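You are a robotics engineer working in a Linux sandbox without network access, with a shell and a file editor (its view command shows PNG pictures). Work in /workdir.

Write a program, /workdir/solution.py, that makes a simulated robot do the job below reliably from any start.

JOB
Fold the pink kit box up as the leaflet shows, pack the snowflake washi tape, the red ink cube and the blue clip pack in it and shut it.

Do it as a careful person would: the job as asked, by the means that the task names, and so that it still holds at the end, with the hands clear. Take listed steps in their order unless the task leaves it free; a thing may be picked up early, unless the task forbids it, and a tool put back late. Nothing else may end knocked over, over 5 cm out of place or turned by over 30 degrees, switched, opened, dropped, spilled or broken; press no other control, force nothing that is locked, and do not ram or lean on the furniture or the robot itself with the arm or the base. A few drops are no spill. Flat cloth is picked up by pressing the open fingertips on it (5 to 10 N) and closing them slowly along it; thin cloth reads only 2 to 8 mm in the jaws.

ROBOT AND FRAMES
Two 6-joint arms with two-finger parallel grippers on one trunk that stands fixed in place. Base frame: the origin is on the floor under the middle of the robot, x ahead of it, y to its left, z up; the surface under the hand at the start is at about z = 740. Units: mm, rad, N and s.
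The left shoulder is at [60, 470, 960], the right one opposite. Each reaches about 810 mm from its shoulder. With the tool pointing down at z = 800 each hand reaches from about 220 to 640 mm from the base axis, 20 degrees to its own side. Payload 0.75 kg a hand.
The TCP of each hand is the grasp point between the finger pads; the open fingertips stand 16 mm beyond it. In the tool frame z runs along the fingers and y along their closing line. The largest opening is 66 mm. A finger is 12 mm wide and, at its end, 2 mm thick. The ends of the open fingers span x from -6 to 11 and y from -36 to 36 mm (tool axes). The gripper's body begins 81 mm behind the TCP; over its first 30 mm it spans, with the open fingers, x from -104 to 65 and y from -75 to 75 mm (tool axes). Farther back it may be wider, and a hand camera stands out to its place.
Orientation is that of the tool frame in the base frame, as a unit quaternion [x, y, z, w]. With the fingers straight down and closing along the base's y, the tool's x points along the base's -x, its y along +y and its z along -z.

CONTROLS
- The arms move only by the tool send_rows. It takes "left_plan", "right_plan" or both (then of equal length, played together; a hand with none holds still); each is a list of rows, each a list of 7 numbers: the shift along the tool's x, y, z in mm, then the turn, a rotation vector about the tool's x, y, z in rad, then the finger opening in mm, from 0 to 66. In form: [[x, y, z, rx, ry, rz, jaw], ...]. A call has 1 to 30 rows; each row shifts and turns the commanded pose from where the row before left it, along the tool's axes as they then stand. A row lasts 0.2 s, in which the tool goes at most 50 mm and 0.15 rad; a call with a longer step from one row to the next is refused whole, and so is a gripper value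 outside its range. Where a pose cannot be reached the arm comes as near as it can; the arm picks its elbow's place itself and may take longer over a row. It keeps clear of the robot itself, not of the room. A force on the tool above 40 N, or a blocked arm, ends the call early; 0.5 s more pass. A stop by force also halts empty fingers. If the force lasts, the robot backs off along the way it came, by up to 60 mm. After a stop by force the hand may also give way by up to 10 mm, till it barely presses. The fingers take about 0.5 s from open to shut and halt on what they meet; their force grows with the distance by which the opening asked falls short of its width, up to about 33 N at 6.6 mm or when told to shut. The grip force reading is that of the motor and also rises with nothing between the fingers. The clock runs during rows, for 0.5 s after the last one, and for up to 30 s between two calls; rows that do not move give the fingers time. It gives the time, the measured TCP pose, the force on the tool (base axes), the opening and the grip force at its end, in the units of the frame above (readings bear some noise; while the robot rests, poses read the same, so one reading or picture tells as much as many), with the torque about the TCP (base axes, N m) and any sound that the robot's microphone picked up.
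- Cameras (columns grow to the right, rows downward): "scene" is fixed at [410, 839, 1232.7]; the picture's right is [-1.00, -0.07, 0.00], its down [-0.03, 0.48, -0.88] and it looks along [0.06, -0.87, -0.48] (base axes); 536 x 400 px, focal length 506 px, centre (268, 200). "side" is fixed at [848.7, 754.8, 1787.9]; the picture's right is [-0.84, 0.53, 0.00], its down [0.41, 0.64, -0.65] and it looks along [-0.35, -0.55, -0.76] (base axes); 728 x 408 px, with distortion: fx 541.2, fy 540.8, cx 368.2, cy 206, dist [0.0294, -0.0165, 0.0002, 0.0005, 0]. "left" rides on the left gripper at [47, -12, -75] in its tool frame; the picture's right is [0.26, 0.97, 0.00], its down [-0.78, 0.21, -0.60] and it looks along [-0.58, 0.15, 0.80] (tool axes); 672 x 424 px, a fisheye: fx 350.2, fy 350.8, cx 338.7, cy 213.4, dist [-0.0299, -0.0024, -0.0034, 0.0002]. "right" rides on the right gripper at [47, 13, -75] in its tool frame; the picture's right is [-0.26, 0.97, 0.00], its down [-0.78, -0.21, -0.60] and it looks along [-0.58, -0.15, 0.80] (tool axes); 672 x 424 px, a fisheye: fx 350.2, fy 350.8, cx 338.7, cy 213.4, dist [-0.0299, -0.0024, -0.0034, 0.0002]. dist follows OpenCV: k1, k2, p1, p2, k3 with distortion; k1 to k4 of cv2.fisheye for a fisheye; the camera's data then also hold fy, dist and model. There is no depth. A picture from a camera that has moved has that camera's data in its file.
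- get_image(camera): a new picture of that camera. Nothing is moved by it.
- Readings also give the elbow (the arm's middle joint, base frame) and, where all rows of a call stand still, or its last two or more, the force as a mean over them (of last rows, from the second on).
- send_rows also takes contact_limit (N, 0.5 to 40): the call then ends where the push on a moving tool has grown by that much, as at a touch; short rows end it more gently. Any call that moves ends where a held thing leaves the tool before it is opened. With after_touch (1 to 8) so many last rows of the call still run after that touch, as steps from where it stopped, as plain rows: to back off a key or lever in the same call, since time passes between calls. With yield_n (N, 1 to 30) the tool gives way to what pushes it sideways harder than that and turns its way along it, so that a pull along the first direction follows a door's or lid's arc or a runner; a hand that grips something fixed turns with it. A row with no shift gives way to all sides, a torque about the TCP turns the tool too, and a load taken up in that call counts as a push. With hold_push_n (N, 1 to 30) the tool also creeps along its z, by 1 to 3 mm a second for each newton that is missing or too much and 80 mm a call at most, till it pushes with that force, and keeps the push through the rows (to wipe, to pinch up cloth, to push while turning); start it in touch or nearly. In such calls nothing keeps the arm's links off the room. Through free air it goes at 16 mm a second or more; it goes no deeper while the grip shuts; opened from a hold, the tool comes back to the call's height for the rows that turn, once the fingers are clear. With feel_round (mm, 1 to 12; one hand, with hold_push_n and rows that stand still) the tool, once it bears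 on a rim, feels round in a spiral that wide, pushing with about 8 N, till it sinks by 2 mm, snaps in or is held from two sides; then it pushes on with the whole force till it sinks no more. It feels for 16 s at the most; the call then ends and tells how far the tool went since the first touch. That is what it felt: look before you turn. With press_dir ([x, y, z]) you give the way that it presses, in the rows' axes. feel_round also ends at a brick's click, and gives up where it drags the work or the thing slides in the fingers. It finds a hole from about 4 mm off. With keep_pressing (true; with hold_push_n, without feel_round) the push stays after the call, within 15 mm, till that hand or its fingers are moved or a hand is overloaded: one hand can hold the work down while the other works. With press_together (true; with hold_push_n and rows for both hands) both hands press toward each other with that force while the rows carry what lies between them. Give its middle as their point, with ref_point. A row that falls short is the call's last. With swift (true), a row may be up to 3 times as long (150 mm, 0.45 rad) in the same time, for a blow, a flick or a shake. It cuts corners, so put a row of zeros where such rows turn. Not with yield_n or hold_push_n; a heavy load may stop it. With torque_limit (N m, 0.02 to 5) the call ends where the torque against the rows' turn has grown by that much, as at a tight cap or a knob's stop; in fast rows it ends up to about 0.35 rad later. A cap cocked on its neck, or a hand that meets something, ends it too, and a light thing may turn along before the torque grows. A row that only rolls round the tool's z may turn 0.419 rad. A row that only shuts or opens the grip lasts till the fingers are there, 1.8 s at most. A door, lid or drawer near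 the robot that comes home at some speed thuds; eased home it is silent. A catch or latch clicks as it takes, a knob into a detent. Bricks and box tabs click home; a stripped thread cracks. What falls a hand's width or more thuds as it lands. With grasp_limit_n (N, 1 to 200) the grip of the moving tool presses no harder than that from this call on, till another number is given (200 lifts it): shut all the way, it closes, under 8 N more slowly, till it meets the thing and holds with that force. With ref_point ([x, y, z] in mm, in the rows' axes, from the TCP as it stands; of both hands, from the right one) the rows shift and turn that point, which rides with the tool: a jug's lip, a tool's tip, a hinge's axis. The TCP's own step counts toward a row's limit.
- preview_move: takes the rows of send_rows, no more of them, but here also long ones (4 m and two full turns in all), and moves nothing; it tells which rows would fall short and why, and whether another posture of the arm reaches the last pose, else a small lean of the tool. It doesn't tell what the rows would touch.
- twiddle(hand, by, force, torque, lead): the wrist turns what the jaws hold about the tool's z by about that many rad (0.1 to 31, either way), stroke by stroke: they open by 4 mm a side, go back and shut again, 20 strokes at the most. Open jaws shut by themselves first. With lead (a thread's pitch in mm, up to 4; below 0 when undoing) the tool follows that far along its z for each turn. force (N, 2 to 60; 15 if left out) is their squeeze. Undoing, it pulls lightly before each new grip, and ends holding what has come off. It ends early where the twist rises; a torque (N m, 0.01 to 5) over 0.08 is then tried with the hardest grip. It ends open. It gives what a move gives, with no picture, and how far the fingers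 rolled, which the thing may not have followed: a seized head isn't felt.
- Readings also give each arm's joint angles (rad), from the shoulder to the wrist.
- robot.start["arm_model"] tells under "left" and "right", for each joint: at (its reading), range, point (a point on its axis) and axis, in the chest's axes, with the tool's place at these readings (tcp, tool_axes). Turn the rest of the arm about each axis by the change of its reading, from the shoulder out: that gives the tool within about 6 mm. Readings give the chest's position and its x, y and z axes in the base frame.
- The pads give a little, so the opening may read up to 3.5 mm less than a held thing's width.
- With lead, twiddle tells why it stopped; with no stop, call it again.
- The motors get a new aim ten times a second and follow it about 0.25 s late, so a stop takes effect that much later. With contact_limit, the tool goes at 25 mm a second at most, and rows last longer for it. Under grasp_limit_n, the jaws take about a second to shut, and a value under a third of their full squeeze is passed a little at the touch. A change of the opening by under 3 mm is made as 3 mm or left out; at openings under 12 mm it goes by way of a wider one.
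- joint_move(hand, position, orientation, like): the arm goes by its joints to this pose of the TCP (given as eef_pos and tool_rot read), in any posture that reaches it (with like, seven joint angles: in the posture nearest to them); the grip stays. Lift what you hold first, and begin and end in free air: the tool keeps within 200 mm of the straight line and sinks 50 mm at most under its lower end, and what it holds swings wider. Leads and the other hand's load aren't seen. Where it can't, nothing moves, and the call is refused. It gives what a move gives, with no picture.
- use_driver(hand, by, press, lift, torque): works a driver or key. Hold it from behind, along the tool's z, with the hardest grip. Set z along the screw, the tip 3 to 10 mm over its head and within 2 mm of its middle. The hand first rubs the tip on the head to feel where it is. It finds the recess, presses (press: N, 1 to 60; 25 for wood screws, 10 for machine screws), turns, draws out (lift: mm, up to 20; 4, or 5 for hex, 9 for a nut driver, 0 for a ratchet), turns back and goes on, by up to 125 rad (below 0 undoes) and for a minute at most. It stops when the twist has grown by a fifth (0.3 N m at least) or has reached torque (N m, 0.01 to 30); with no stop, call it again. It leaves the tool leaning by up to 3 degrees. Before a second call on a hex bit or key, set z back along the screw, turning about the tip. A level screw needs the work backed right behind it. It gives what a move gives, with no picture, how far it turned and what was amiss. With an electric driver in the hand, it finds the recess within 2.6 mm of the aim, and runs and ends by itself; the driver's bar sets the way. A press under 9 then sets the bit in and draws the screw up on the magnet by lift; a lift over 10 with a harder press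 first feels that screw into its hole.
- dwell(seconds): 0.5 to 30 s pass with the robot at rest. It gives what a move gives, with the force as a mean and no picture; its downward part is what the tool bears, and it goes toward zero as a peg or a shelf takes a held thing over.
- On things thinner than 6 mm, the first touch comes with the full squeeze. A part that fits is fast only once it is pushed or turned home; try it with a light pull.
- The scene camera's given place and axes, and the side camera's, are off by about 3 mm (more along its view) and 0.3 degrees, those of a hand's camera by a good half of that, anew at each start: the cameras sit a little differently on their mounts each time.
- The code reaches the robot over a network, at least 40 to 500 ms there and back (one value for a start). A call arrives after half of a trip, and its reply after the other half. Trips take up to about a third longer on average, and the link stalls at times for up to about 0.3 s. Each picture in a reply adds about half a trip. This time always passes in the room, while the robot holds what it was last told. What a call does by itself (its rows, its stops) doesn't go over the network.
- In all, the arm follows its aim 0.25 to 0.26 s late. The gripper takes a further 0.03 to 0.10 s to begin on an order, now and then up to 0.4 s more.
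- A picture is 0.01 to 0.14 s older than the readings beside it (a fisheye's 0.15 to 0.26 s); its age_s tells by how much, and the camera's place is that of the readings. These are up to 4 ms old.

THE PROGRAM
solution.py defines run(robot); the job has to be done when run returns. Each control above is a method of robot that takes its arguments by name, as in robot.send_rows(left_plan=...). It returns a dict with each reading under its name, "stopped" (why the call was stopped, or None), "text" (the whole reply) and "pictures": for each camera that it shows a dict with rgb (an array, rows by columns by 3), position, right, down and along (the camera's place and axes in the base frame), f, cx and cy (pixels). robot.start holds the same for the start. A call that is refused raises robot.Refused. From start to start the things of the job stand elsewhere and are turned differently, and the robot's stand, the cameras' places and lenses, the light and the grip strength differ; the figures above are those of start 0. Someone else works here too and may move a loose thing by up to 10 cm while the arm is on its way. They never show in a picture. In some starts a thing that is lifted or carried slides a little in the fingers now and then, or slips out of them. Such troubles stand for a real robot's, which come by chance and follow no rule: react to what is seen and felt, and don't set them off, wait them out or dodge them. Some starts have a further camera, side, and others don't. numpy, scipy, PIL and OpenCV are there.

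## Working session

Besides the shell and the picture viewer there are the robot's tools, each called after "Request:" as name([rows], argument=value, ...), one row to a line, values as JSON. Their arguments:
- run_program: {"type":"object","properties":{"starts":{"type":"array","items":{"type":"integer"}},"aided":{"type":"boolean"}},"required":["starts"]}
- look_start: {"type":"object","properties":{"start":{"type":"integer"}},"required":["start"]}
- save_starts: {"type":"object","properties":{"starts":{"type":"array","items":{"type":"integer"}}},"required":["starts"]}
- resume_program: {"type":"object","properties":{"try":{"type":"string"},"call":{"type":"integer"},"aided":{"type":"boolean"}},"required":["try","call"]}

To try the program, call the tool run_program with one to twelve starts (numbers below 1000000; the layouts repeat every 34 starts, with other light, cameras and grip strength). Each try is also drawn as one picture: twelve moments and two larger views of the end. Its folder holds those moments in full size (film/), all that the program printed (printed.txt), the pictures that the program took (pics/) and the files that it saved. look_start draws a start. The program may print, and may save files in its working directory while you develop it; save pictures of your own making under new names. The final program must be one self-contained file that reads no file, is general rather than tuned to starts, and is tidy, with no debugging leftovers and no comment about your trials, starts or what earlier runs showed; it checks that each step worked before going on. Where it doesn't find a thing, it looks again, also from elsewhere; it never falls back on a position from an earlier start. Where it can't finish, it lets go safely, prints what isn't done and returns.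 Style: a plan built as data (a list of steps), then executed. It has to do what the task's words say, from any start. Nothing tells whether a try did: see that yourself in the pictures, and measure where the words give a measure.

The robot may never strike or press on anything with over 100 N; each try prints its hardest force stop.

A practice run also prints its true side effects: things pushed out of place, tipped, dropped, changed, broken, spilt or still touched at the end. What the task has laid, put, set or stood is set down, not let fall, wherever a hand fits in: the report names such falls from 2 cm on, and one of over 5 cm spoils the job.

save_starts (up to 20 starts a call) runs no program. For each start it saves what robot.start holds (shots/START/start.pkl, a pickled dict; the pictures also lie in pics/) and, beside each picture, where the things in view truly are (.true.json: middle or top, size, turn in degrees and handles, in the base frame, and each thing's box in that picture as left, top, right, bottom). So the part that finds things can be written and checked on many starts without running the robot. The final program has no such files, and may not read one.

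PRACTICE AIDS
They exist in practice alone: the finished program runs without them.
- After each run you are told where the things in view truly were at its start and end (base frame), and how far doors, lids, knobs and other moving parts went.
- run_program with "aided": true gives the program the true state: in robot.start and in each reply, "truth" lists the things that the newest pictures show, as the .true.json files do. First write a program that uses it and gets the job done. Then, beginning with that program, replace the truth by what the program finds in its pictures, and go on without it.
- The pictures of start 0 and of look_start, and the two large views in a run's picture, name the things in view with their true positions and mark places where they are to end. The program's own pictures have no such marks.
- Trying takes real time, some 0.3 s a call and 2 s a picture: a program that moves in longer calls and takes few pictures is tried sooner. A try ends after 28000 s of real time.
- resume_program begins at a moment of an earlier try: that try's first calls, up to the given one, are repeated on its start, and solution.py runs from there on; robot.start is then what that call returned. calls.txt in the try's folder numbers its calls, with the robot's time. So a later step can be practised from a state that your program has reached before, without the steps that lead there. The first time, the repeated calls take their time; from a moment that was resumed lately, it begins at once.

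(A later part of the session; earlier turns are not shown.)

```bash
cd /workdir && ls && wc -l src/*.py
```

```text
build.sh
cam.py
dev.py
dry.py
exp1.py
exp2.py
exp3.py
exp4.py
exp5.py
exp6.py
harness.py
kin.py
lay.py
model.py
off.py
old_skills.py
pics
poses.json
ref.npy
runs
see.py
sheet.py
shots
solution.py
src
start0
t1.py
t10.py
t11.py
t12.py
t13.py
t14.py
t15.py
t16.py
t17.py
t2.py
t3.py
t4.py
t5.py
t6.py
t7.py
t8.py
t9.py
v
x1.py
x2.py
x3.py
x4.py
xlib.py
  100 src/a_kin.py
  109 src/b_box.py
  249 src/c_see.py
  209 src/d_move.py
   79 src/e_room.py
  445 src/f_skills.py
 1191 total
```

```bash
cd /workdir && cat src/a_kin.py src/b_box.py
```

```text
"""Folds the pink kit box as its leaflet shows, packs the three goods and shuts the lid."""

import re
from dataclasses import dataclass, field, replace

import cv2
import numpy as np
from scipy.spatial.transform import Rotation

UP = np.array([0.0, 0.0, 1.0])
TABLE = 740.0


def unit(v):
    v = np.asarray(v, float)
    return v / (np.linalg.norm(v, axis=-1, keepdims=True) + 1e-12)


def turn(v):
    return Rotation.from_rotvec(v).as_matrix()


def rotvec(R):
    return Rotation.from_matrix(R).as_rotvec()


def ry(a):
    c, s = np.cos(a), np.sin(a)
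    return np.array([[c, 0, s], [0, 1, 0], [-s, 0, c]])


def rz(a):
    c, s = np.cos(a), np.sin(a)
    return np.array([[c, -s, 0], [s, c, 0], [0, 0, 1]])


def wrap(a):
    return (a + np.pi) % (2 * np.pi) - np.pi


def sin(degrees):
    return np.sin(np.radians(degrees))


def cos(degrees):
    return np.cos(np.radians(degrees))


# ---------------------------------------------------------------- The arms' geometry

HANDS = ("left", "right")
UPPER_ARM, UPPER_BEND, FOREARM, HAND = 305.8, 0.1962, 300.0, 199.8
SHOULDER = {"left": np.array([60.0, 470.0, 960.0]), "right": np.array([60.0, -470.0, 960.0])}
MIRROR = {"left": -1.0, "right": 1.0}
JOINT_LOW = np.array([-2.9, -1.7, 0.36, -2.9, 0.2, -3.04])
JOINT_HIGH = np.array([2.9, 1.19, 3.0, 2.9, 2.14, 3.04])
TIPS = np.array([4.5, 0.0, 16.0])
WIDE = 66.0


def forward(hand, q):
    """The place of the point between the fingertips, and the tool's axes."""
    m = MIRROR[hand]
    base = rz(m * q[0])
    elbow = SHOULDER[hand] + base @ ry(q[1] + UPPER_BEND)[:, 2] * UPPER_ARM
    fore = base @ ry(q[1] + q[2])
    R = fore @ rz(m * q[3]) @ ry(q[4]) @ rz(m * q[5])
    return elbow + fore[:, 2] * FOREARM + R @ (TIPS + UP * HAND), R


def inverse(hand, p, R):
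    """The joint angles for a pose of the fingertips; beyond reach the arm is left stretched."""
    m = MIRROR[hand]
    w = p - R @ (TIPS + UP * HAND) - SHOULDER[hand]
    azimuth = np.arctan2(w[1], w[0])
    c = min(1.0, (w @ w - UPPER_ARM ** 2 - FOREARM ** 2) / (2 * UPPER_ARM * FOREARM))
    bend = np.arccos(c)
    lift = np.arctan2(np.hypot(w[0], w[1]), w[2]) - np.arctan2(FOREARM * np.sin(bend), UPPER_ARM + FOREARM * c)
    M = (rz(azimuth) @ ry(lift + bend)).T @ R
    return np.array([m * azimuth, lift - UPPER_BEND, bend + UPPER_BEND, m * np.arctan2(M[1, 2], M[0, 2]),
                     np.arccos(np.clip(M[2, 2], -1, 1)), m * np.arctan2(M[2, 1], -M[2, 0])])


def jacobian(hand, q, point):
    """For each joint's turn, the shift of a point that rides with the tool, and the tool's turn."""
    m = MIRROR[hand]
    base = rz(m * q[0])
    elbow = SHOULDER[hand] + base @ ry(q[1] + UPPER_BEND)[:, 2] * UPPER_ARM
    fore = base @ ry(q[1] + q[2])
    wrist = elbow + fore[:, 2] * FOREARM
    rolled = fore @ rz(m * q[3])
    axes = np.array([m * UP, base[:, 1], base[:, 1], m * fore[:, 2], rolled[:, 1], m * (rolled @ ry(q[4]))[:, 2]])
    pivots = np.array([SHOULDER[hand]] * 2 + [elbow] + [wrist] * 3)
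    return np.vstack([np.cross(axes, point - pivots).T, axes.T])


def tool_axes(pointing, closing):
    z = unit(pointing)
    y = unit(closing - z * (z @ closing))
    return np.column_stack([np.cross(y, z), y, z])
# ---------------------------------------------------------------- The box

CARD = 3.0


def mirrored(points):
    return [(-x, y) for x, y in points]


def symmetric(half):
    return half + mirrored(half)[::-1]


def both_sides(name, parent, hinge, outward, outline):
    own = lambda side, text: text if text in ("base", "lid") else f"{side} {text}"
    return {own("right", name): (own("right", parent), hinge, outward, outline),
            own("left", name): (own("left", parent), mirrored([hinge])[0], mirrored([outward])[0],
                                mirrored(outline)[::-1])}


# The flat blank, x to the box's right and y toward its lid: parent, a point of the crease, the way from the
# crease out over the panel, and the outline, counter-clockwise.
PANELS = {
    "base": (None, (0, 0), (0, 1), symmetric([(77, -67), (77, 67)])),
    **both_sides("side", "base", (76.5, 0), (1, 0), [(76.5, -64.4), (123.8, -64.4), (123.8, 64.4), (76.5, 64.4)]),
    **both_sides("front ear", "side", (100, -63.2), (0, -1),
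                 [(79.7, -123.2), (111.6, -123.2), (122, -101), (122, -63.2), (79.7, -63.2)]),
    **both_sides("back ear", "side", (100, 63.2), (0, 1),
                 [(79.8, 63.2), (122, 63.2), (122, 97.5), (111.2, 118.1), (79.8, 118.1)]),
    "front wall": ("base", (0, -66.5), (0, -1), symmetric([(77, -114.8), (77, -66.5)])),
    "wall top": ("front wall", (0, -113.6), (0, -1), symmetric([(73.8, -121), (73.8, -113.6)])),
    "inner wall": ("wall top", (0, -120.3), (0, -1), symmetric([(71, -164.8), (73.8, -120.3)])),
    "back wall": ("base", (0, 66.5), (0, 1), symmetric([(77, 66.5), (77, 114.9)])),
    "lid": ("back wall", (0, 113.4), (0, 1), symmetric([(73.4, 113.4), (73.4, 237.7)])),
    **both_sides("lid wing", "lid", (72, 175), (1, 0),
                 [(72, 119.7), (85, 123.4), (96, 134.5), (105, 148.5), (111.7, 162), (111.7, 215), (72, 231)]),
    "lid flap": ("lid", (0, 236.2), (0, 1), symmetric([(68, 236.2), (56, 276)])),
}
HINGES = [name for name in PANELS if name != "base"]


def lineage(name):
    return [] if name == "base" else lineage(PANELS[name][0]) + [name]


def outline_samples(spacing=4.0):
    """Points round each panel's outline: its number, place, outward normal and whether it is a cut edge."""
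    rows = []
    for i, (name, (_, hinge, outward, outline)) in enumerate(PANELS.items()):
        creases = [(h, o) for n, (parent, h, o, _) in PANELS.items() if parent == name or (n == name and parent)]
        for a, b in zip(np.array(outline), np.roll(outline, -1, 0)):
            count = max(1, int(np.linalg.norm(b - a) / spacing))
            along = unit(b - a)
            for p in a + (b - a) * (np.arange(count)[:, None] + 0.5) / count:
                cut = all(abs((p - h) @ o) > 1.6 or abs(along @ o) > 0.1 for h, o in creases)
                tab = name == "inner wall" and p[1] < -164 and 22 < abs(p[0]) < 62
                if not tab:
                    rows.append([i, *p, along[1], -along[0], cut])
    rows = np.array(rows, float)
    flat = np.zeros((len(rows), 1))
    return rows[:, 0].astype(int), np.c_[rows[:, 1:3], flat], np.c_[rows[:, 3:5], flat], rows[:, 5] > 0


EDGE_PANEL, EDGE_POINT, EDGE_NORMAL, EDGE_CUT = outline_samples()
MOVED_BY = np.array([[hinge in lineage(name) for hinge in HINGES] for name in PANELS])


def panel_frames(place, angles):
    """For each panel, the turn and shift that take the flat blank's middle plane to the base frame."""
    frames = {"base": (rz(place[2]), np.array([place[0], place[1], TABLE + CARD / 2]))}
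    for name in HINGES:
        parent, hinge, outward, _ = PANELS[name]
        R, t = frames[parent]
        fold = turn(np.array([outward[1], -outward[0], 0.0]) * np.radians(angles[name]))
        h = np.array([*hinge, 0.0])
        frames[name] = (R @ fold, t + R @ (h - fold @ h))
    return frames


def card_hits(frames, eye, rays):
    """How far each ray goes till it meets each panel's face; infinite where it misses."""
    reach = np.full((len(PANELS), len(rays)), np.inf)
    for i, (name, (R, t)) in enumerate(frames.items()):
        o, d = (eye - t) @ R, rays @ R
        far = (np.sign(o[2]) * CARD / 2 - o[2]) / np.where(abs(d[:, 2]) < 1e-9, 1e-9, d[:, 2])
        p = o[:2] + d[:, :2] * far[:, None]
        a = np.array(PANELS[name][3], float)
        e = np.roll(a, -1, 0) - a
        inside = (e[:, 0] * (p[:, 1:] - a[:, 1]) - e[:, 1] * (p[:, :1] - a[:, 0]) >= 0).all(1)
        reach[i] = np.where(inside & (far > 0), far, np.inf)
    return reach


def visible_edges(frames, eye):
    """The outline points that should show as an edge of pink: their numbers, places and outward normals."""
    R = np.array([f[0] for f in frames.values()])[EDGE_PANEL]
    t = np.array([f[1] for f in frames.values()])[EDGE_PANEL]
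    p = np.einsum("nij,nj->ni", R, EDGE_POINT) + t
    out = np.einsum("nij,nj->ni", R, EDGE_NORMAL)
    view = unit(eye - p)
    facing = (R[:, :, 2] * view).sum(1)
    p += R[:, :, 2] * np.sign(facing)[:, None] * CARD / 2
    distance = np.linalg.norm(p - eye, axis=1)
    rim = EDGE_CUT & ((out * view).sum(1) > 0.5)
    across = out - R[:, :, 2] * (np.sign(facing) * rim)[:, None]
    across = unit(across - view * (across * view).sum(1)[:, None])
    seen, within, beyond = (card_hits(frames, eye, unit(p + shift - eye)).min(0) for shift in (-0.5 * out, -2 * across, 3.5 * across))
    keep = (seen > distance - 2.5) & np.where(rim, np.isfinite(within) & (beyond > distance + 4), (abs(facing) > 0.12) & np.isinf(beyond))
    return np.flatnonzero(keep), p[keep], np.cross(R[:, :, 2], out)[keep], across[keep]
```

```bash
cd /workdir && cat src/c_see.py
```

```text
# ---------------------------------------------------------------- Pictures

class View:
    """One picture with its camera, whose place and axes can be corrected."""

    def __init__(self, camera, picture):
        self.camera, self.data = camera, picture
        self.rgb = np.asarray(picture["rgb"], np.uint8)
        axes = np.column_stack([picture[k] for k in ("right", "down", "along")])
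        self.given = np.array(picture["position"], float), Rotation.from_matrix(axes).as_matrix()
        self.eye, self.axes = self.given
        self.focal = np.array([picture["f"], picture.get("fy", picture["f"])], float)
        self.centre = np.array([picture["cx"], picture["cy"]], float)
        self.smooth = cv2.GaussianBlur(self.rgb.astype(np.float32), (0, 0), 0.7)
        r, g, b = self.smooth.transpose(2, 0, 1)
        self.pink = r + 0.7 * b - 1.7 * g
        self.bright = np.maximum(r, g)
        hue = self.pink / (r + 25)
        neutral = np.median(np.r_[hue[(hue < 0.1) & (g > 110)], 0.0])
        self.hue = hue - np.clip(neutral + 0.1, 0.06, 0.17)
        dark = (self.bright < 75) & (self.hue < 0.12) | (self.bright < 45)
        dark = cv2.morphologyEx(dark.astype(np.uint8), cv2.MORPH_OPEN, np.ones((7, 7), np.uint8))
        self.hidden = cv2.dilate(dark, np.ones((7, 7), np.uint8)).astype(np.float32)
        self.card = ((self.hue > 0) & (g > 0.4 * r) & (r > 0.9 * b)).astype(np.float32)

    def project(self, points):
        c = (np.asarray(points, float) - self.eye) @ self.axes
        k = self.data.get("dist")
        if self.data.get("model") == "fisheye":
            r = np.hypot(c[..., 0], c[..., 1]) + 1e-9
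            a = np.arctan2(r, c[..., 2])
            bent = a * np.polyval([*k[::-1], 1], np.minimum(a * a, 1.7))
            return c[..., :2] * (bent / r)[..., None] * self.focal + self.centre
        xy = c[..., :2] / np.maximum(c[..., 2:], 1.0)
        if k is not None:
            x, y = np.clip(xy[..., 0], -1, 1), np.clip(xy[..., 1], -1, 1)
            r2 = x * x + y * y
            xy = xy * np.polyval([k[4], k[1], k[0], 1], r2)[..., None] + np.stack(
                [2 * k[2] * x * y + k[3] * (r2 + 2 * x * x), k[2] * (r2 + 2 * y * y) + 2 * k[3] * x * y], -1)
        return xy * self.focal + self.centre

    def sample(self, layer, pixels, outside=0.0):
        pixels = np.clip(pixels, -1e4, 1e4).astype(np.float32)
        return cv2.remap(layer, pixels[..., 0], pixels[..., 1], cv2.INTER_LINEAR, borderValue=outside)

    def cross_lines(self, points, along, across, span):
        """Lines of pixels across edges, and how far each edge moves on its line as its point moves."""
        uv = self.project(points)
        tangent = unit(self.project(points + along) - uv)
        normal = np.c_[tangent[:, 1], -tangent[:, 0]]
        normal *= np.sign((normal * (self.project(points + across) - uv)).sum(1))[:, None]
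        gradient = np.stack([((self.project(points + 0.1 * e) - uv) * normal).sum(1) * 10 for e in np.eye(3)], 1)
        return uv[:, None] + normal[:, None] * np.arange(-span - 2, span + 3)[:, None], gradient

    def card_edges(self, frames, span):
        """Finds the card's edges near where they are expected: the outline points' numbers and places, the
        misses in pixels, their gradients, and how many points were in plain view."""
        index, points, along, across = visible_edges(frames, self.eye)
        if not len(index):
            return index, points, np.zeros(0), points, 0
        lines, gradient = self.cross_lines(points, along, across, span)
        pink, clear = self.sample(self.pink, lines), self.sample(self.hidden, lines, 1.0) == 0
        usable = clear[:, 2:-2] & (self.sample(self.hue, lines)[:, :-4] > 0)
        miss, strength = steepest_drop(pink, usable / (np.maximum(pink[:, 1:-3], 0) + 25))
        found = strength > 0.17
        return index[found], points[found], miss[found], gradient[found], int(clear[:, span + 2].sum())

    def silhouette(self, frames):
        mask = np.zeros(self.card.shape, np.uint8)
        for i, (R, t) in enumerate(frames.values()):
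            outline = self.project(EDGE_POINT[EDGE_PANEL == i] @ R.T + t)
            cv2.fillPoly(mask, [np.clip(outline, -4000, 4000).round().astype(np.int32)], 1)
        return mask

    def agreement(self, frames):
        """Pink pixels that the box would cover, less the others that it would cover."""
        return float((self.silhouette(frames) * (1 - self.hidden) * (2 * self.card - 1)).sum())


def steepest_drop(profiles, weight):
    """Where each profile drops most, preferring its middle: pixels from the middle, and the weighted drop."""
    drop = profiles[:, :-2] - profiles[:, 2:]
    span = drop.shape[1] // 2 - 1
    steps = np.arange(-span, span + 1)
    score = drop[:, 1:-1] * weight * np.exp(-0.5 * (steps / span) ** 2)
    rows, best = np.arange(len(score)), score.argmax(1)
    a, b, c = (drop[rows, best + i] for i in range(3))
    return steps[best] + np.clip(0.5 * (a - c) / np.minimum(a - 2 * b + c, -1e-6), -1, 1), score[rows, best]


def table_grid(step):
    x, y = np.meshgrid(np.arange(60, 860, step), np.arange(-560, 760, step), indexing="ij")
    return np.stack([x, y, np.full(x.shape, TABLE + CARD)], -1)


def search_box(views, angles, near):
    """The place on the whole table where the box, folded to these angles, best covers the pink in the views."""
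    step, half = 4, 75
    grid = table_grid(step)
    maps = []
    for view in views:
        pixels = view.project(grid)
        seen = (1 - view.sample(view.hidden, pixels, 1.0)) * (2 * view.sample(view.card, pixels) - 1)
        maps.append(np.pad(seen, half))
    best = (-np.inf, None)
    for yaw in np.radians(np.arange(-180, 180, 5)):
        frames, score = panel_frames((*near, yaw), angles), 0
        for view, seen in zip(views, maps):
            shadow = np.zeros((2 * half + 1,) * 2, np.float32)
            for name, (R, t) in frames.items():
                rays = np.insert(np.array(PANELS[name][3], float), 2, 0, 1) @ R.T + t - view.eye
                cast = view.eye + rays * ((TABLE + CARD - view.eye[2]) / np.minimum(rays[:, 2:], -20))
                cv2.fillPoly(shadow, [((cast[:, :2] - near) / step + half).round()[:, ::-1].astype(np.int32)], 1)
            score = score + cv2.matchTemplate(seen, shadow, cv2.TM_CCORR)
        i, j = np.unravel_index(score.argmax(), score.shape)
        best = max(best, (score[i, j] * step ** 2, (*grid[i, j, :2], yaw)))
    return best


# ---------------------------------------------------------------- What is known of the box and the arms

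OFFSETS = {"left": slice(0, 6), "right": slice(12, 18)}
MOUNT = {"left": slice(6, 12), "right": slice(18, 24)}
PLACE, FOLDS, JITTER = slice(24, 27), slice(27, 41), slice(41, 47)
ARM_DOUBT = np.r_[np.radians([2.5, 1, 1, 4, 1.5, 4]), [2.0] * 3, np.radians([0.2] * 3)]
FINGER_EDGES = [((0.5, 16.0), (8.0, 16.0), (0, 1)), ((-1.1, 14.5), (-4.5, -4.0), (-1, 0))]


class Belief:
    """A Kalman filter over the joints' offsets, the hand cameras' mounts, the box's place and its folds."""

    def __init__(self, mounts):
        self.mounts = mounts
        self.x = np.zeros(FOLDS.stop)
        self.P = np.diag(np.r_[ARM_DOUBT, ARM_DOUBT, 10, 10, 0.1, [0.3] * len(HINGES)] ** 2)

    @property
    def place(self):
        return self.x[PLACE].copy()

    @property
    def angles(self):
        return dict(zip(HINGES, self.x[FOLDS]))

    def frames(self, x=None):
        x = self.x if x is None else x
        return panel_frames(x[PLACE], dict(zip(HINGES, x[FOLDS])))

    def reset(self, i, value, doubt):
        self.x[i] = value
        self.P[i, :] = self.P[:, i] = 0
        self.P[i, i] = doubt ** 2

    def expect_place(self, place, doubt):
        for i, (value, sd) in enumerate(zip(place, (doubt, doubt, doubt / 120))):
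            self.reset(PLACE.start + i, value, sd)

    def expect_fold(self, name, angle, doubt):
        self.reset(FOLDS.start + HINGES.index(name), angle, doubt)

    def aim(self, view, x=None):
        """Corrects the view's camera, and gives its shift and turn for each element of the state."""
        x = np.r_[self.x, np.zeros(6)] if x is None else x
        twist = np.zeros((6, len(x)))
        twist[:, JITTER] = np.eye(6)
        eye, axes = view.given
        if view.camera in HANDS:
            hand = view.camera
            shift, held = self.mounts[hand]
            R = axes @ held.T
            q = inverse(hand, eye - R @ shift, R) + x[OFFSETS[hand]]
            p, R = forward(hand, q)
            eye, axes = p + R @ (shift + x[MOUNT[hand]][:3]), R @ turn(x[MOUNT[hand]][3:]) @ held
            twist[:, OFFSETS[hand]] = jacobian(hand, q, eye)
            twist[:, MOUNT[hand]] = np.kron(np.eye(2), R)
        view.eye, view.axes = eye + x[JITTER][:3], turn(x[JITTER][3:]) @ axes
        return twist

    def measure_mount(self, view, opening):
        """Corrects a hand camera's mount by where its picture shows the fingers."""
        hand = view.camera
        ends = [(np.array([a[0], s * opening / 2, a[1]]), np.array([b[0], s * opening / 2, b[1]]), [n[0], 0, n[1]])
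                for a, b, n in FINGER_EDGES for s in (-1, 1)]
        points = np.concatenate([np.linspace(a, b, 8) for a, b, _ in ends]) - TIPS
        along = np.repeat([unit(b - a) for a, b, _ in ends], 8, 0)
        across = np.repeat([n for _, _, n in ends], 8, 0)
        shift, view.axes = self.mounts[hand]
        prior, error = np.eye(3) / 4, np.zeros(3)
        for span in (22, 14, 8, 4, 4):
            view.eye = shift + error
            lines, gradient = view.cross_lines(points, along, across, span)
            bright = view.sample(view.bright, lines)
            miss, strength = steepest_drop(-bright, bright[:, :-4] < 100)
            weight = (strength > 12) / (1 + (4 * miss / span) ** 2) / 8
            information = gradient.T @ (gradient * weight[:, None]) + prior
            error += np.linalg.solve(information, -gradient.T @ (weight * miss) - prior @ error)
        seen = ((strength > 12) & (abs(miss) < 1.5)).reshape(4, 8).mean(1).min() > 0.6
        if seen:
            for i in range(3):
                self.reset(MOUNT[hand].start + i, error[i], 0.5)
        return seen

    def fit(self, view, start, spans):
        """Fits the state to the card's edges in a view: the state, its information, and how many of the
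        points in plain view lie on an edge, of how many."""
        jitter = (0.8, 0.15) if view.camera in HANDS else (4.0, 0.35)
        prior = np.zeros((JITTER.stop,) * 2)
        prior[:FOLDS.stop, :FOLDS.stop] = np.linalg.inv(self.P)
        prior[JITTER, JITTER] = np.diag(np.repeat([jitter[0], np.radians(jitter[1])], 3) ** -2.0)
        mean, x = np.r_[self.x, np.zeros(6)], np.r_[start, np.zeros(6)]
        for span in spans:
            twist, frames = self.aim(view, x), self.frames(x)
            index, points, miss, gradient, clear = view.card_edges(frames, span)
            J = -np.c_[gradient, np.cross(points - view.eye, gradient)] @ twist
            J[:, PLACE] = np.c_[gradient[:, :2], np.cross(points - frames["base"][1], gradient)[:, 2]]
            for k, name in enumerate(HINGES):
                (R, t), (_, hinge, outward, _) = frames[name], PANELS[name]
                motion = np.cross(R @ [outward[1], -outward[0], 0], points - R @ [*hinge, 0] - t)
                J[:, FOLDS.start + k] = np.radians((motion * gradient).sum(1)) * MOVED_BY[EDGE_PANEL[index], k]
            scale, change = max(0.8, span / 4), np.zeros(len(x))
            for _ in range(4):
                weight = 0.15 / (scale ** 2 + (miss - J @ change) ** 2)
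                information = prior + J.T @ (J * weight[:, None])
                change = np.linalg.solve(information, J.T @ (weight * miss) + prior @ (mean - x))
            x = x + change
        return x, information, int((abs(miss) < 1.5).sum()), clear

    def update(self, view, guesses=({},)):
        """Takes in a view, starting from the best of some guesses at folds; tells whether the box fitted."""
        if view.camera in HANDS:
            drift = np.arange(len(self.x))[OFFSETS[view.camera]]
            self.P[drift, drift] += np.radians([0.06, 0.04, 0.04, 0.1, 0.1, 0.1]) ** 2
        before, fits = (self.x.copy(), self.P.copy()), []
        for guess in guesses:
            self.x, self.P = before[0].copy(), before[1].copy()
            for name, angle in guess.items():
                self.expect_fold(name, angle, 12.0)
            x, information, good, clear = self.fit(view, self.x, (48, 40, 32, 24, 18, 12, 8, 5, 4, 3))
            self.aim(view, x)
            fits.append((view.agreement(self.frames(x)) + 60 * (2 * good - clear), x, information, good, clear))
        _, x, information, good, clear = max(fits, key=lambda fit: fit[0])
        self.quality = good, clear
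        if good < max(25, 0.6 * clear):
            self.x, self.P = before
            self.aim(view)
            return False
        self.x, self.P = x[:FOLDS.stop], np.linalg.inv(information)[:FOLDS.stop, :FOLDS.stop]
        self.aim(view, x)
        return True
```

```bash
cd /workdir && cat src/d_move.py src/e_room.py
```

```text
# ---------------------------------------------------------------- Moving the arms

ROW_TIME = 0.2
STIFFNESS = np.array([75.0, 270, 260, 52, 120, 24])
# How far each joint rests behind its command: by its load, by friction, by friction that grows with the load, and else.
LAG = np.array([[0, 48, 36, 50, 50, 0], [4.5, 2.5, 3, 2, 2.5, 4.5], [0, 22, 17, 15, 15, 0], [0] * 6]).T / 1000
LAG_DOUBT = np.array([[0, 15, 20, 60, 60, 0], [2, 2, 2, 1.5, 1.5, 2], [0, 8, 8, 0, 0, 0], [2] * 6]).T / 1000


class Trouble(Exception):
    """A step did not go as planned."""


@dataclass
class Way:
    """A pose of the point between the fingertips, the opening asked, and a push that the hand makes at a point."""
    p: np.ndarray
    R: np.ndarray
    jaw: float = WIDE
    push: np.ndarray = field(default_factory=lambda: np.zeros(3))
    lever: np.ndarray = field(default_factory=lambda: np.zeros(3))

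    def moved(self, shift, **changes):
        return replace(self, **{"p": self.p + shift, "push": np.zeros(3), **changes})

    def toward(self, other, share):
        mix = lambda a, b: a + (b - a) * share
        return Way(mix(self.p, other.p), self.R @ turn(rotvec(self.R.T @ other.R) * share), mix(self.jaw, other.jaw),
                   mix(self.push, other.push), mix(self.lever, other.lever))


def strain(hand, ways):
    """How far a run of poses goes beyond the joints' comfortable ranges (below 0 if it stays within them)."""
    q = np.array([inverse(hand, way.p, way.R) for way in ways])
    jumps = abs(np.diff(q, axis=0)).max(initial=0) - 2.5
    return max((JOINT_LOW - q).max(), (q - JOINT_HIGH).max(), jumps)


def swing(hand, start, end, ease):
    """Ways one row apart along a straight line of the joints, if asked easing off at its end."""
    a, b = inverse(hand, start.p, start.R), inverse(hand, end.p, end.R)
    poses = [forward(hand, q) for q in np.linspace(a, b, 13)]
    n = int(np.ceil(12 * max(max(np.linalg.norm(p1 - p0) / 40, np.linalg.norm(rotvec(R0.T @ R1)) / 0.135)
                             for (p0, R0), (p1, R1) in zip(poses, poses[1:])) - 0.01))
    shares = np.r_[np.arange(1, n), n - 0.4, n - 0.1, n] / n if ease and n else np.arange(1, n + 1) / n
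    return [Way(*forward(hand, a + (b - a) * share), end.jaw) for share in shares] or [end] * ease


class Arm:
    """Turns poses into rows, allowing for the joints' offsets, sag, friction and give."""

    def __init__(self, hand, belief, reply):
        self.hand, self.belief = hand, belief
        self.lag = LAG.copy()
        self.lag_doubt = np.array([np.diag(d ** 2) for d in LAG_DOUBT])
        self.sense = np.zeros(6)
        self.read(reply)
        self.aim = Way(*self.pose)
        self.lose_command(keep_aim=False)

    def read(self, reply):
        self.q = np.delete(reply[f"{self.hand}_joint angles"], 2)
        self.force = np.array(reply[f"{self.hand}_wrist_force"])
        self.opening = reply[f"{self.hand}_opening"]

    def lose_command(self, keep_aim):
        """After a stop the command is where the tool then was; unless it leans on something it has sagged since."""
        sag = 0.5 * (self.aim.push[2] > -10)
        if not keep_aim:
            self.q_aim, self.aim = self.q.copy(), Way(*self.pose, float(np.clip(self.opening, 0, WIDE)))
        self.assume_command(self.q + sag * self.lag[:, 0] * self.lag_terms()[:, 0])
        self.in_doubt = True

    def assume_command(self, q):
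        p, R = forward(self.hand, q)
        self.command, self.q_command, self.in_doubt = (p - R @ TIPS, R), q, False

    @property
    def offsets(self):
        return self.belief.x[OFFSETS[self.hand]]

    @property
    def pose(self):
        return forward(self.hand, self.q + self.offsets)

    def lag_terms(self):
        p, R = forward(self.hand, self.q_aim)
        load = jacobian(self.hand, self.q_aim, p - 166 * R[:, 2])[2] / 1000
        return np.c_[load, self.sense, self.sense * abs(load), np.ones(6)]

    def give(self, way, q):
        return jacobian(self.hand, q, way.p + way.lever)[:3].T @ way.push / 1000 / STIFFNESS

    def rows_to(self, way):
        q = inverse(self.hand, way.p, way.R)
        give = self.give(way, q)
        change = q - self.offsets - self.q_aim + 0.3 * (give - self.give(self.aim, q))
        self.sense = np.clip(self.sense + change / 0.002, -1, 1)
        self.aim, self.q_aim = way, q - self.offsets
        self.q_command = self.q_aim + (self.lag * self.lag_terms()).sum(1) + give
        p, R = forward(self.hand, self.q_command)
        (p0, R0), self.command = self.command, (p - R @ TIPS, R)
        shift, spin = self.command[0] - p0, rotvec(R0.T @ R)
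        n = int(max(np.linalg.norm(shift) / 48, np.linalg.norm(spin) / 0.147)) + 1
        jaw = float(np.clip(way.jaw, 0, WIDE))
        return [[*((R0 @ turn(spin * i / n)).T @ shift / n).tolist(), *(spin / n).tolist(), jaw] for i in range(n)]

    def landing(self, way):
        """Ways that bring the hand onto a surface with every joint moving the way that it will have to push."""
        q = inverse(self.hand, way.p, way.R)
        give = self.give(way, q)
        back = give * 4 / np.linalg.norm(jacobian(self.hand, q, way.p)[:3] @ give)
        return [Way(*forward(self.hand, q - back * k), way.jaw) for k in (1, 0.5, 0)] + [way]

    def line(self, ways, speed):
        """Ways one row apart along straight lines through the given ones."""
        steps, last = [], self.aim
        for way in ways:
            n = 1 + int(max(np.linalg.norm(way.p - last.p) / (speed * ROW_TIME),
                            np.linalg.norm(rotvec(last.R.T @ way.R)) / min(0.13, speed * ROW_TIME / 110),
                            np.linalg.norm(way.push - last.push) / 4.5, abs(way.jaw - last.jaw) / 23))
            steps += [last.toward(way, (i + 1) / n) for i in range(n)]
            last = way
        return steps

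    def learn(self):
        """Learns from how far the joints have come to rest off their command in free air."""
        expected = self.q + (self.lag * self.lag_terms()).sum(1)
        if self.in_doubt or abs(self.q_command - expected).max() > 0.04:
            print('   re-anchor', (self.q_command - expected) * 1000)
            return self.assume_command(expected)
        for j, terms in enumerate(self.lag_terms()):
            if abs(self.sense[j]) > 0.9:
                P, miss = self.lag_doubt[j] + np.diag([0, 0, 0, 0.001 ** 2]), self.q_command[j] - expected[j]
                gain = P @ terms / (terms @ P @ terms + 0.002 ** 2 + (miss / 4) ** 2)
                self.lag[j] += gain * miss
                self.lag_doubt[j] = P - np.outer(gain, terms @ P)


class Body:
    """The robot: both arms, and what their cameras have shown."""

    def __init__(self, robot):
        self.robot, start = robot, robot.start
        mounts = {}
        for hand in HANDS:
            eye, axes = View(hand, start["pictures"][hand]).given
            R = Rotation.from_quat(start[f"{hand}_tool_rot"]).as_matrix()
            mounts[hand] = R.T @ (eye - start[f"{hand}_eef_pos"]) - TIPS, R.T @ axes
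        self.belief = Belief(mounts)
        self.arms = {hand: Arm(hand, self.belief, start) for hand in HANDS}
        self.fixed_cameras = [camera for camera in start["pictures"] if camera not in HANDS]
        self.mount_known = {hand: self.belief.measure_mount(View(hand, start["pictures"][hand]), arm.opening)
                            for hand, arm in self.arms.items()}
        self.heard = ""

    def take(self, reply):
        self.heard += reply["text"]
        for arm in self.arms.values():
            arm.read(reply)

    def play(self, steps, free=False, **options):
        """Sends one or both hands through ways that are one row apart; a hand with none keeps its aim."""
        count, rows = max(map(len, steps.values())), []
        ways = {hand: (steps.get(hand, []) + [steps.get(hand, [arm.aim])[-1]] * count)[:count] for hand, arm in self.arms.items()}
        for i in range(count):
            parts = {hand: arm.rows_to(ways[hand][i]) for hand, arm in self.arms.items()}
            for k in range(max(map(len, parts.values()))):
                rows.append((i, {hand: part[k] if k < len(part) else [0.0] * 6 + part[-1][6:] for hand, part in parts.items()}))
        for first in range(0, len(rows), 30):
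            call = rows[first:first + 30]
            reply = self.robot.send_rows(**{f"{hand}_plan": [row[hand] for _, row in call] for hand in HANDS}, **options)
            self.take(reply)
            if reply["stopped"]:
                slip = re.search(r"row (\d+).*held thing left", reply["stopped"])
                for arm in self.arms.values():
                    arm.lose_command(keep_aim=bool(slip))
                if not slip:
                    raise Trouble(f"the move was stopped: {reply['stopped']}")
                done = call[min(int(slip[1]), len(call)) - 1][0]
                return self.play({hand: rest[min(done + 1, count - 1):] for hand, rest in ways.items()}, **options)
        for hand in steps if free else ():
            self.arms[hand].learn()

    def move(self, hand, *ways, speed=120, **options):
        self.play({hand: self.arms[hand].line(ways, speed)}, **options)

    def jump(self, hand, way):
        """Goes by the robot's own joint move, which also makes the commanded pose known."""
        arm = self.arms[hand]
        q = inverse(hand, way.p, way.R) - arm.offsets
        p, R = forward(hand, q)
        self.take(self.robot.joint_move(hand=hand, position=(p - R @ TIPS).tolist(), like=np.insert(q, 2, 0).tolist(),
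                                        orientation=Rotation.from_matrix(R).as_quat().tolist()))
        arm.assume_command(q)
        arm.q_aim, arm.aim, arm.sense = q, replace(way, jaw=arm.aim.jaw), np.zeros(6)

    def wait(self, seconds):
        self.take(self.robot.dwell(seconds=seconds))

    def picture(self, camera):
        view = View(camera, self.robot.get_image(camera=camera)["pictures"][camera])
        if camera in HANDS and not self.mount_known[camera] and self.arms[camera].opening > 55:
            self.mount_known[camera] = self.belief.measure_mount(view, self.arms[camera].opening)
        self.belief.aim(view)
        return view

    def look(self, camera, guesses=({},)):
        return self.belief.update(self.picture(camera), guesses)
# ---------------------------------------------------------------- Keeping clear

DOWN = tool_axes(-UP, np.array([0.0, 1.0, 0.0]))
PARKED = {"left": Way(np.array([300.0, 400.0, 990.0]), DOWN), "right": Way(np.array([300.0, -400.0, 990.0]), DOWN)}
OTHER = {"left": "right", "right": "left"}
STAND_EDGE, STAND_TOP, TABLE_EDGE, FAR_EDGE, FREE_DEPTH, BOARD_LINE = 188.0, 838.0, 240.0, 570.0, 600.0, -180.0

# The gripper's rail, wrist and camera brackets: from and to along x, half their width, from and to behind the tips.
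HAND_BLOCKS = np.array([(-30, 18, 75, 97, 121), (-40, 32, 36, 97, 250), (-108, -30, 22, 91, 156), (20, 55, 22, 80, 105)])
BLOCK_POINTS = np.array([(x, y, -d) for low, high, half, near, far in HAND_BLOCKS
                         for x in np.linspace(low, high, 3) for y in np.linspace(-half, half, 2 + half // 15)
                         for d in np.linspace(near, far, 2 + (far - near) // 40)])
FINGER_POINTS = np.array([(x, y, -d) for d in (0, 15, 30, 48, 75) for y in (0, min(27, 1.5 + 0.51 * d))
                          for x in (max(-33, -5 - 0.54 * d), min(24, 5 + 0.37 * d))])


def hand_points(way):
    finger = FINGER_POINTS + [0, way.jaw / 2, 0]
    return np.vstack([BLOCK_POINTS, finger, finger * [1, -1, 1]]) @ way.R.T + way.p


def hand_distance(way, points):
    """How near the gripper comes to some points; below 0 if one lies inside it."""
    x, y, z = ((points - way.p) @ way.R).T
    depth, y = -z, abs(y)
    back = y - way.jaw / 2
    parts = [[z, -back, 0.89 * (back - 1.5 - 0.51 * depth), back - 27, depth - 100,
              0.94 * (x - 5 - 0.37 * depth), 0.88 * (-x - 5 - 0.54 * depth), x - 24, -x - 33]]
    parts += [[low - x, x - high, y - half, near - depth, depth - far] for low, high, half, near, far in HAND_BLOCKS]
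    return min(np.max(part, 0).min(initial=99) for part in parts)


def face_points(outline):
    """Points spread over a panel's face."""
    a = np.array(outline, float)
    grid = np.stack(np.meshgrid(*(np.arange(low + 6, high, 12) for low, high in zip(a.min(0), a.max(0)))), -1).reshape(-1, 2)
    inside = [cv2.pointPolygonTest(a.astype(np.float32), tuple(p), False) > 0 for p in grid]
    return np.insert(grid[inside], 2, 0, 1)


CARD_POINTS = {name: np.vstack([EDGE_POINT[EDGE_PANEL == i], face_points(PANELS[name][3])]) for i, name in enumerate(PANELS)}


def card_points(frames, but=()):
    """Points of the card, leaving out some panels and all that hangs on them."""
    return np.concatenate([CARD_POINTS[name] @ R.T + t for name, (R, t) in frames.items() if not set(but) & set(lineage(name))])


def raised_card(frames, but=()):
    points = card_points(frames, but)
    return points[points[:, 2] > TABLE + 12]


def room(hand, ways, card, others=()):
    """The least room, in mm to spare, that a hand has along some poses: to the joints' limits, the table, the
    robot's stand, points of card and the other hand in some poses."""
    spare = min(30.0, -100 * strain(hand, ways))
    theirs = np.concatenate([hand_points(way) for way in others] or [np.zeros((0, 3))])
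    for way in ways if spare > 0 else ():
        points = hand_points(way)
        x, z = points[:, 0], points[:, 2]
        spare = min(spare, z[:len(BLOCK_POINTS)].min() - TABLE - 12, np.maximum(x - STAND_EDGE, z - STAND_TOP).min() - 4,
                    FREE_DEPTH - x.max(), 2 * hand_distance(way, card) - 6, hand_distance(way, theirs) - 12)
    return spare - 100 * (strain(hand, ways) > 0)


def leaning(azimuth, lean, roll):
    """The tool pointing down, leant toward a side and turned about itself; all in degrees."""
    return turn(np.radians(lean) * np.array([-sin(azimuth), cos(azimuth), 0])) @ rz(np.radians(roll)) @ DOWN


def attitudes(leans, step=30):
    return [(lean, leaning(azimuth, lean, roll)) for lean in leans for azimuth in range(0, 360 if lean else 1, step)
            for roll in range(0, 360, step)]


def touching(point, R, push):
    """Shut fingertips that press on a level surface."""
    return Way(point + UP * (5 * abs(R[2, 0]) + 1.5 * abs(R[2, 1])), R, 0.0, np.asarray(push, float))
```

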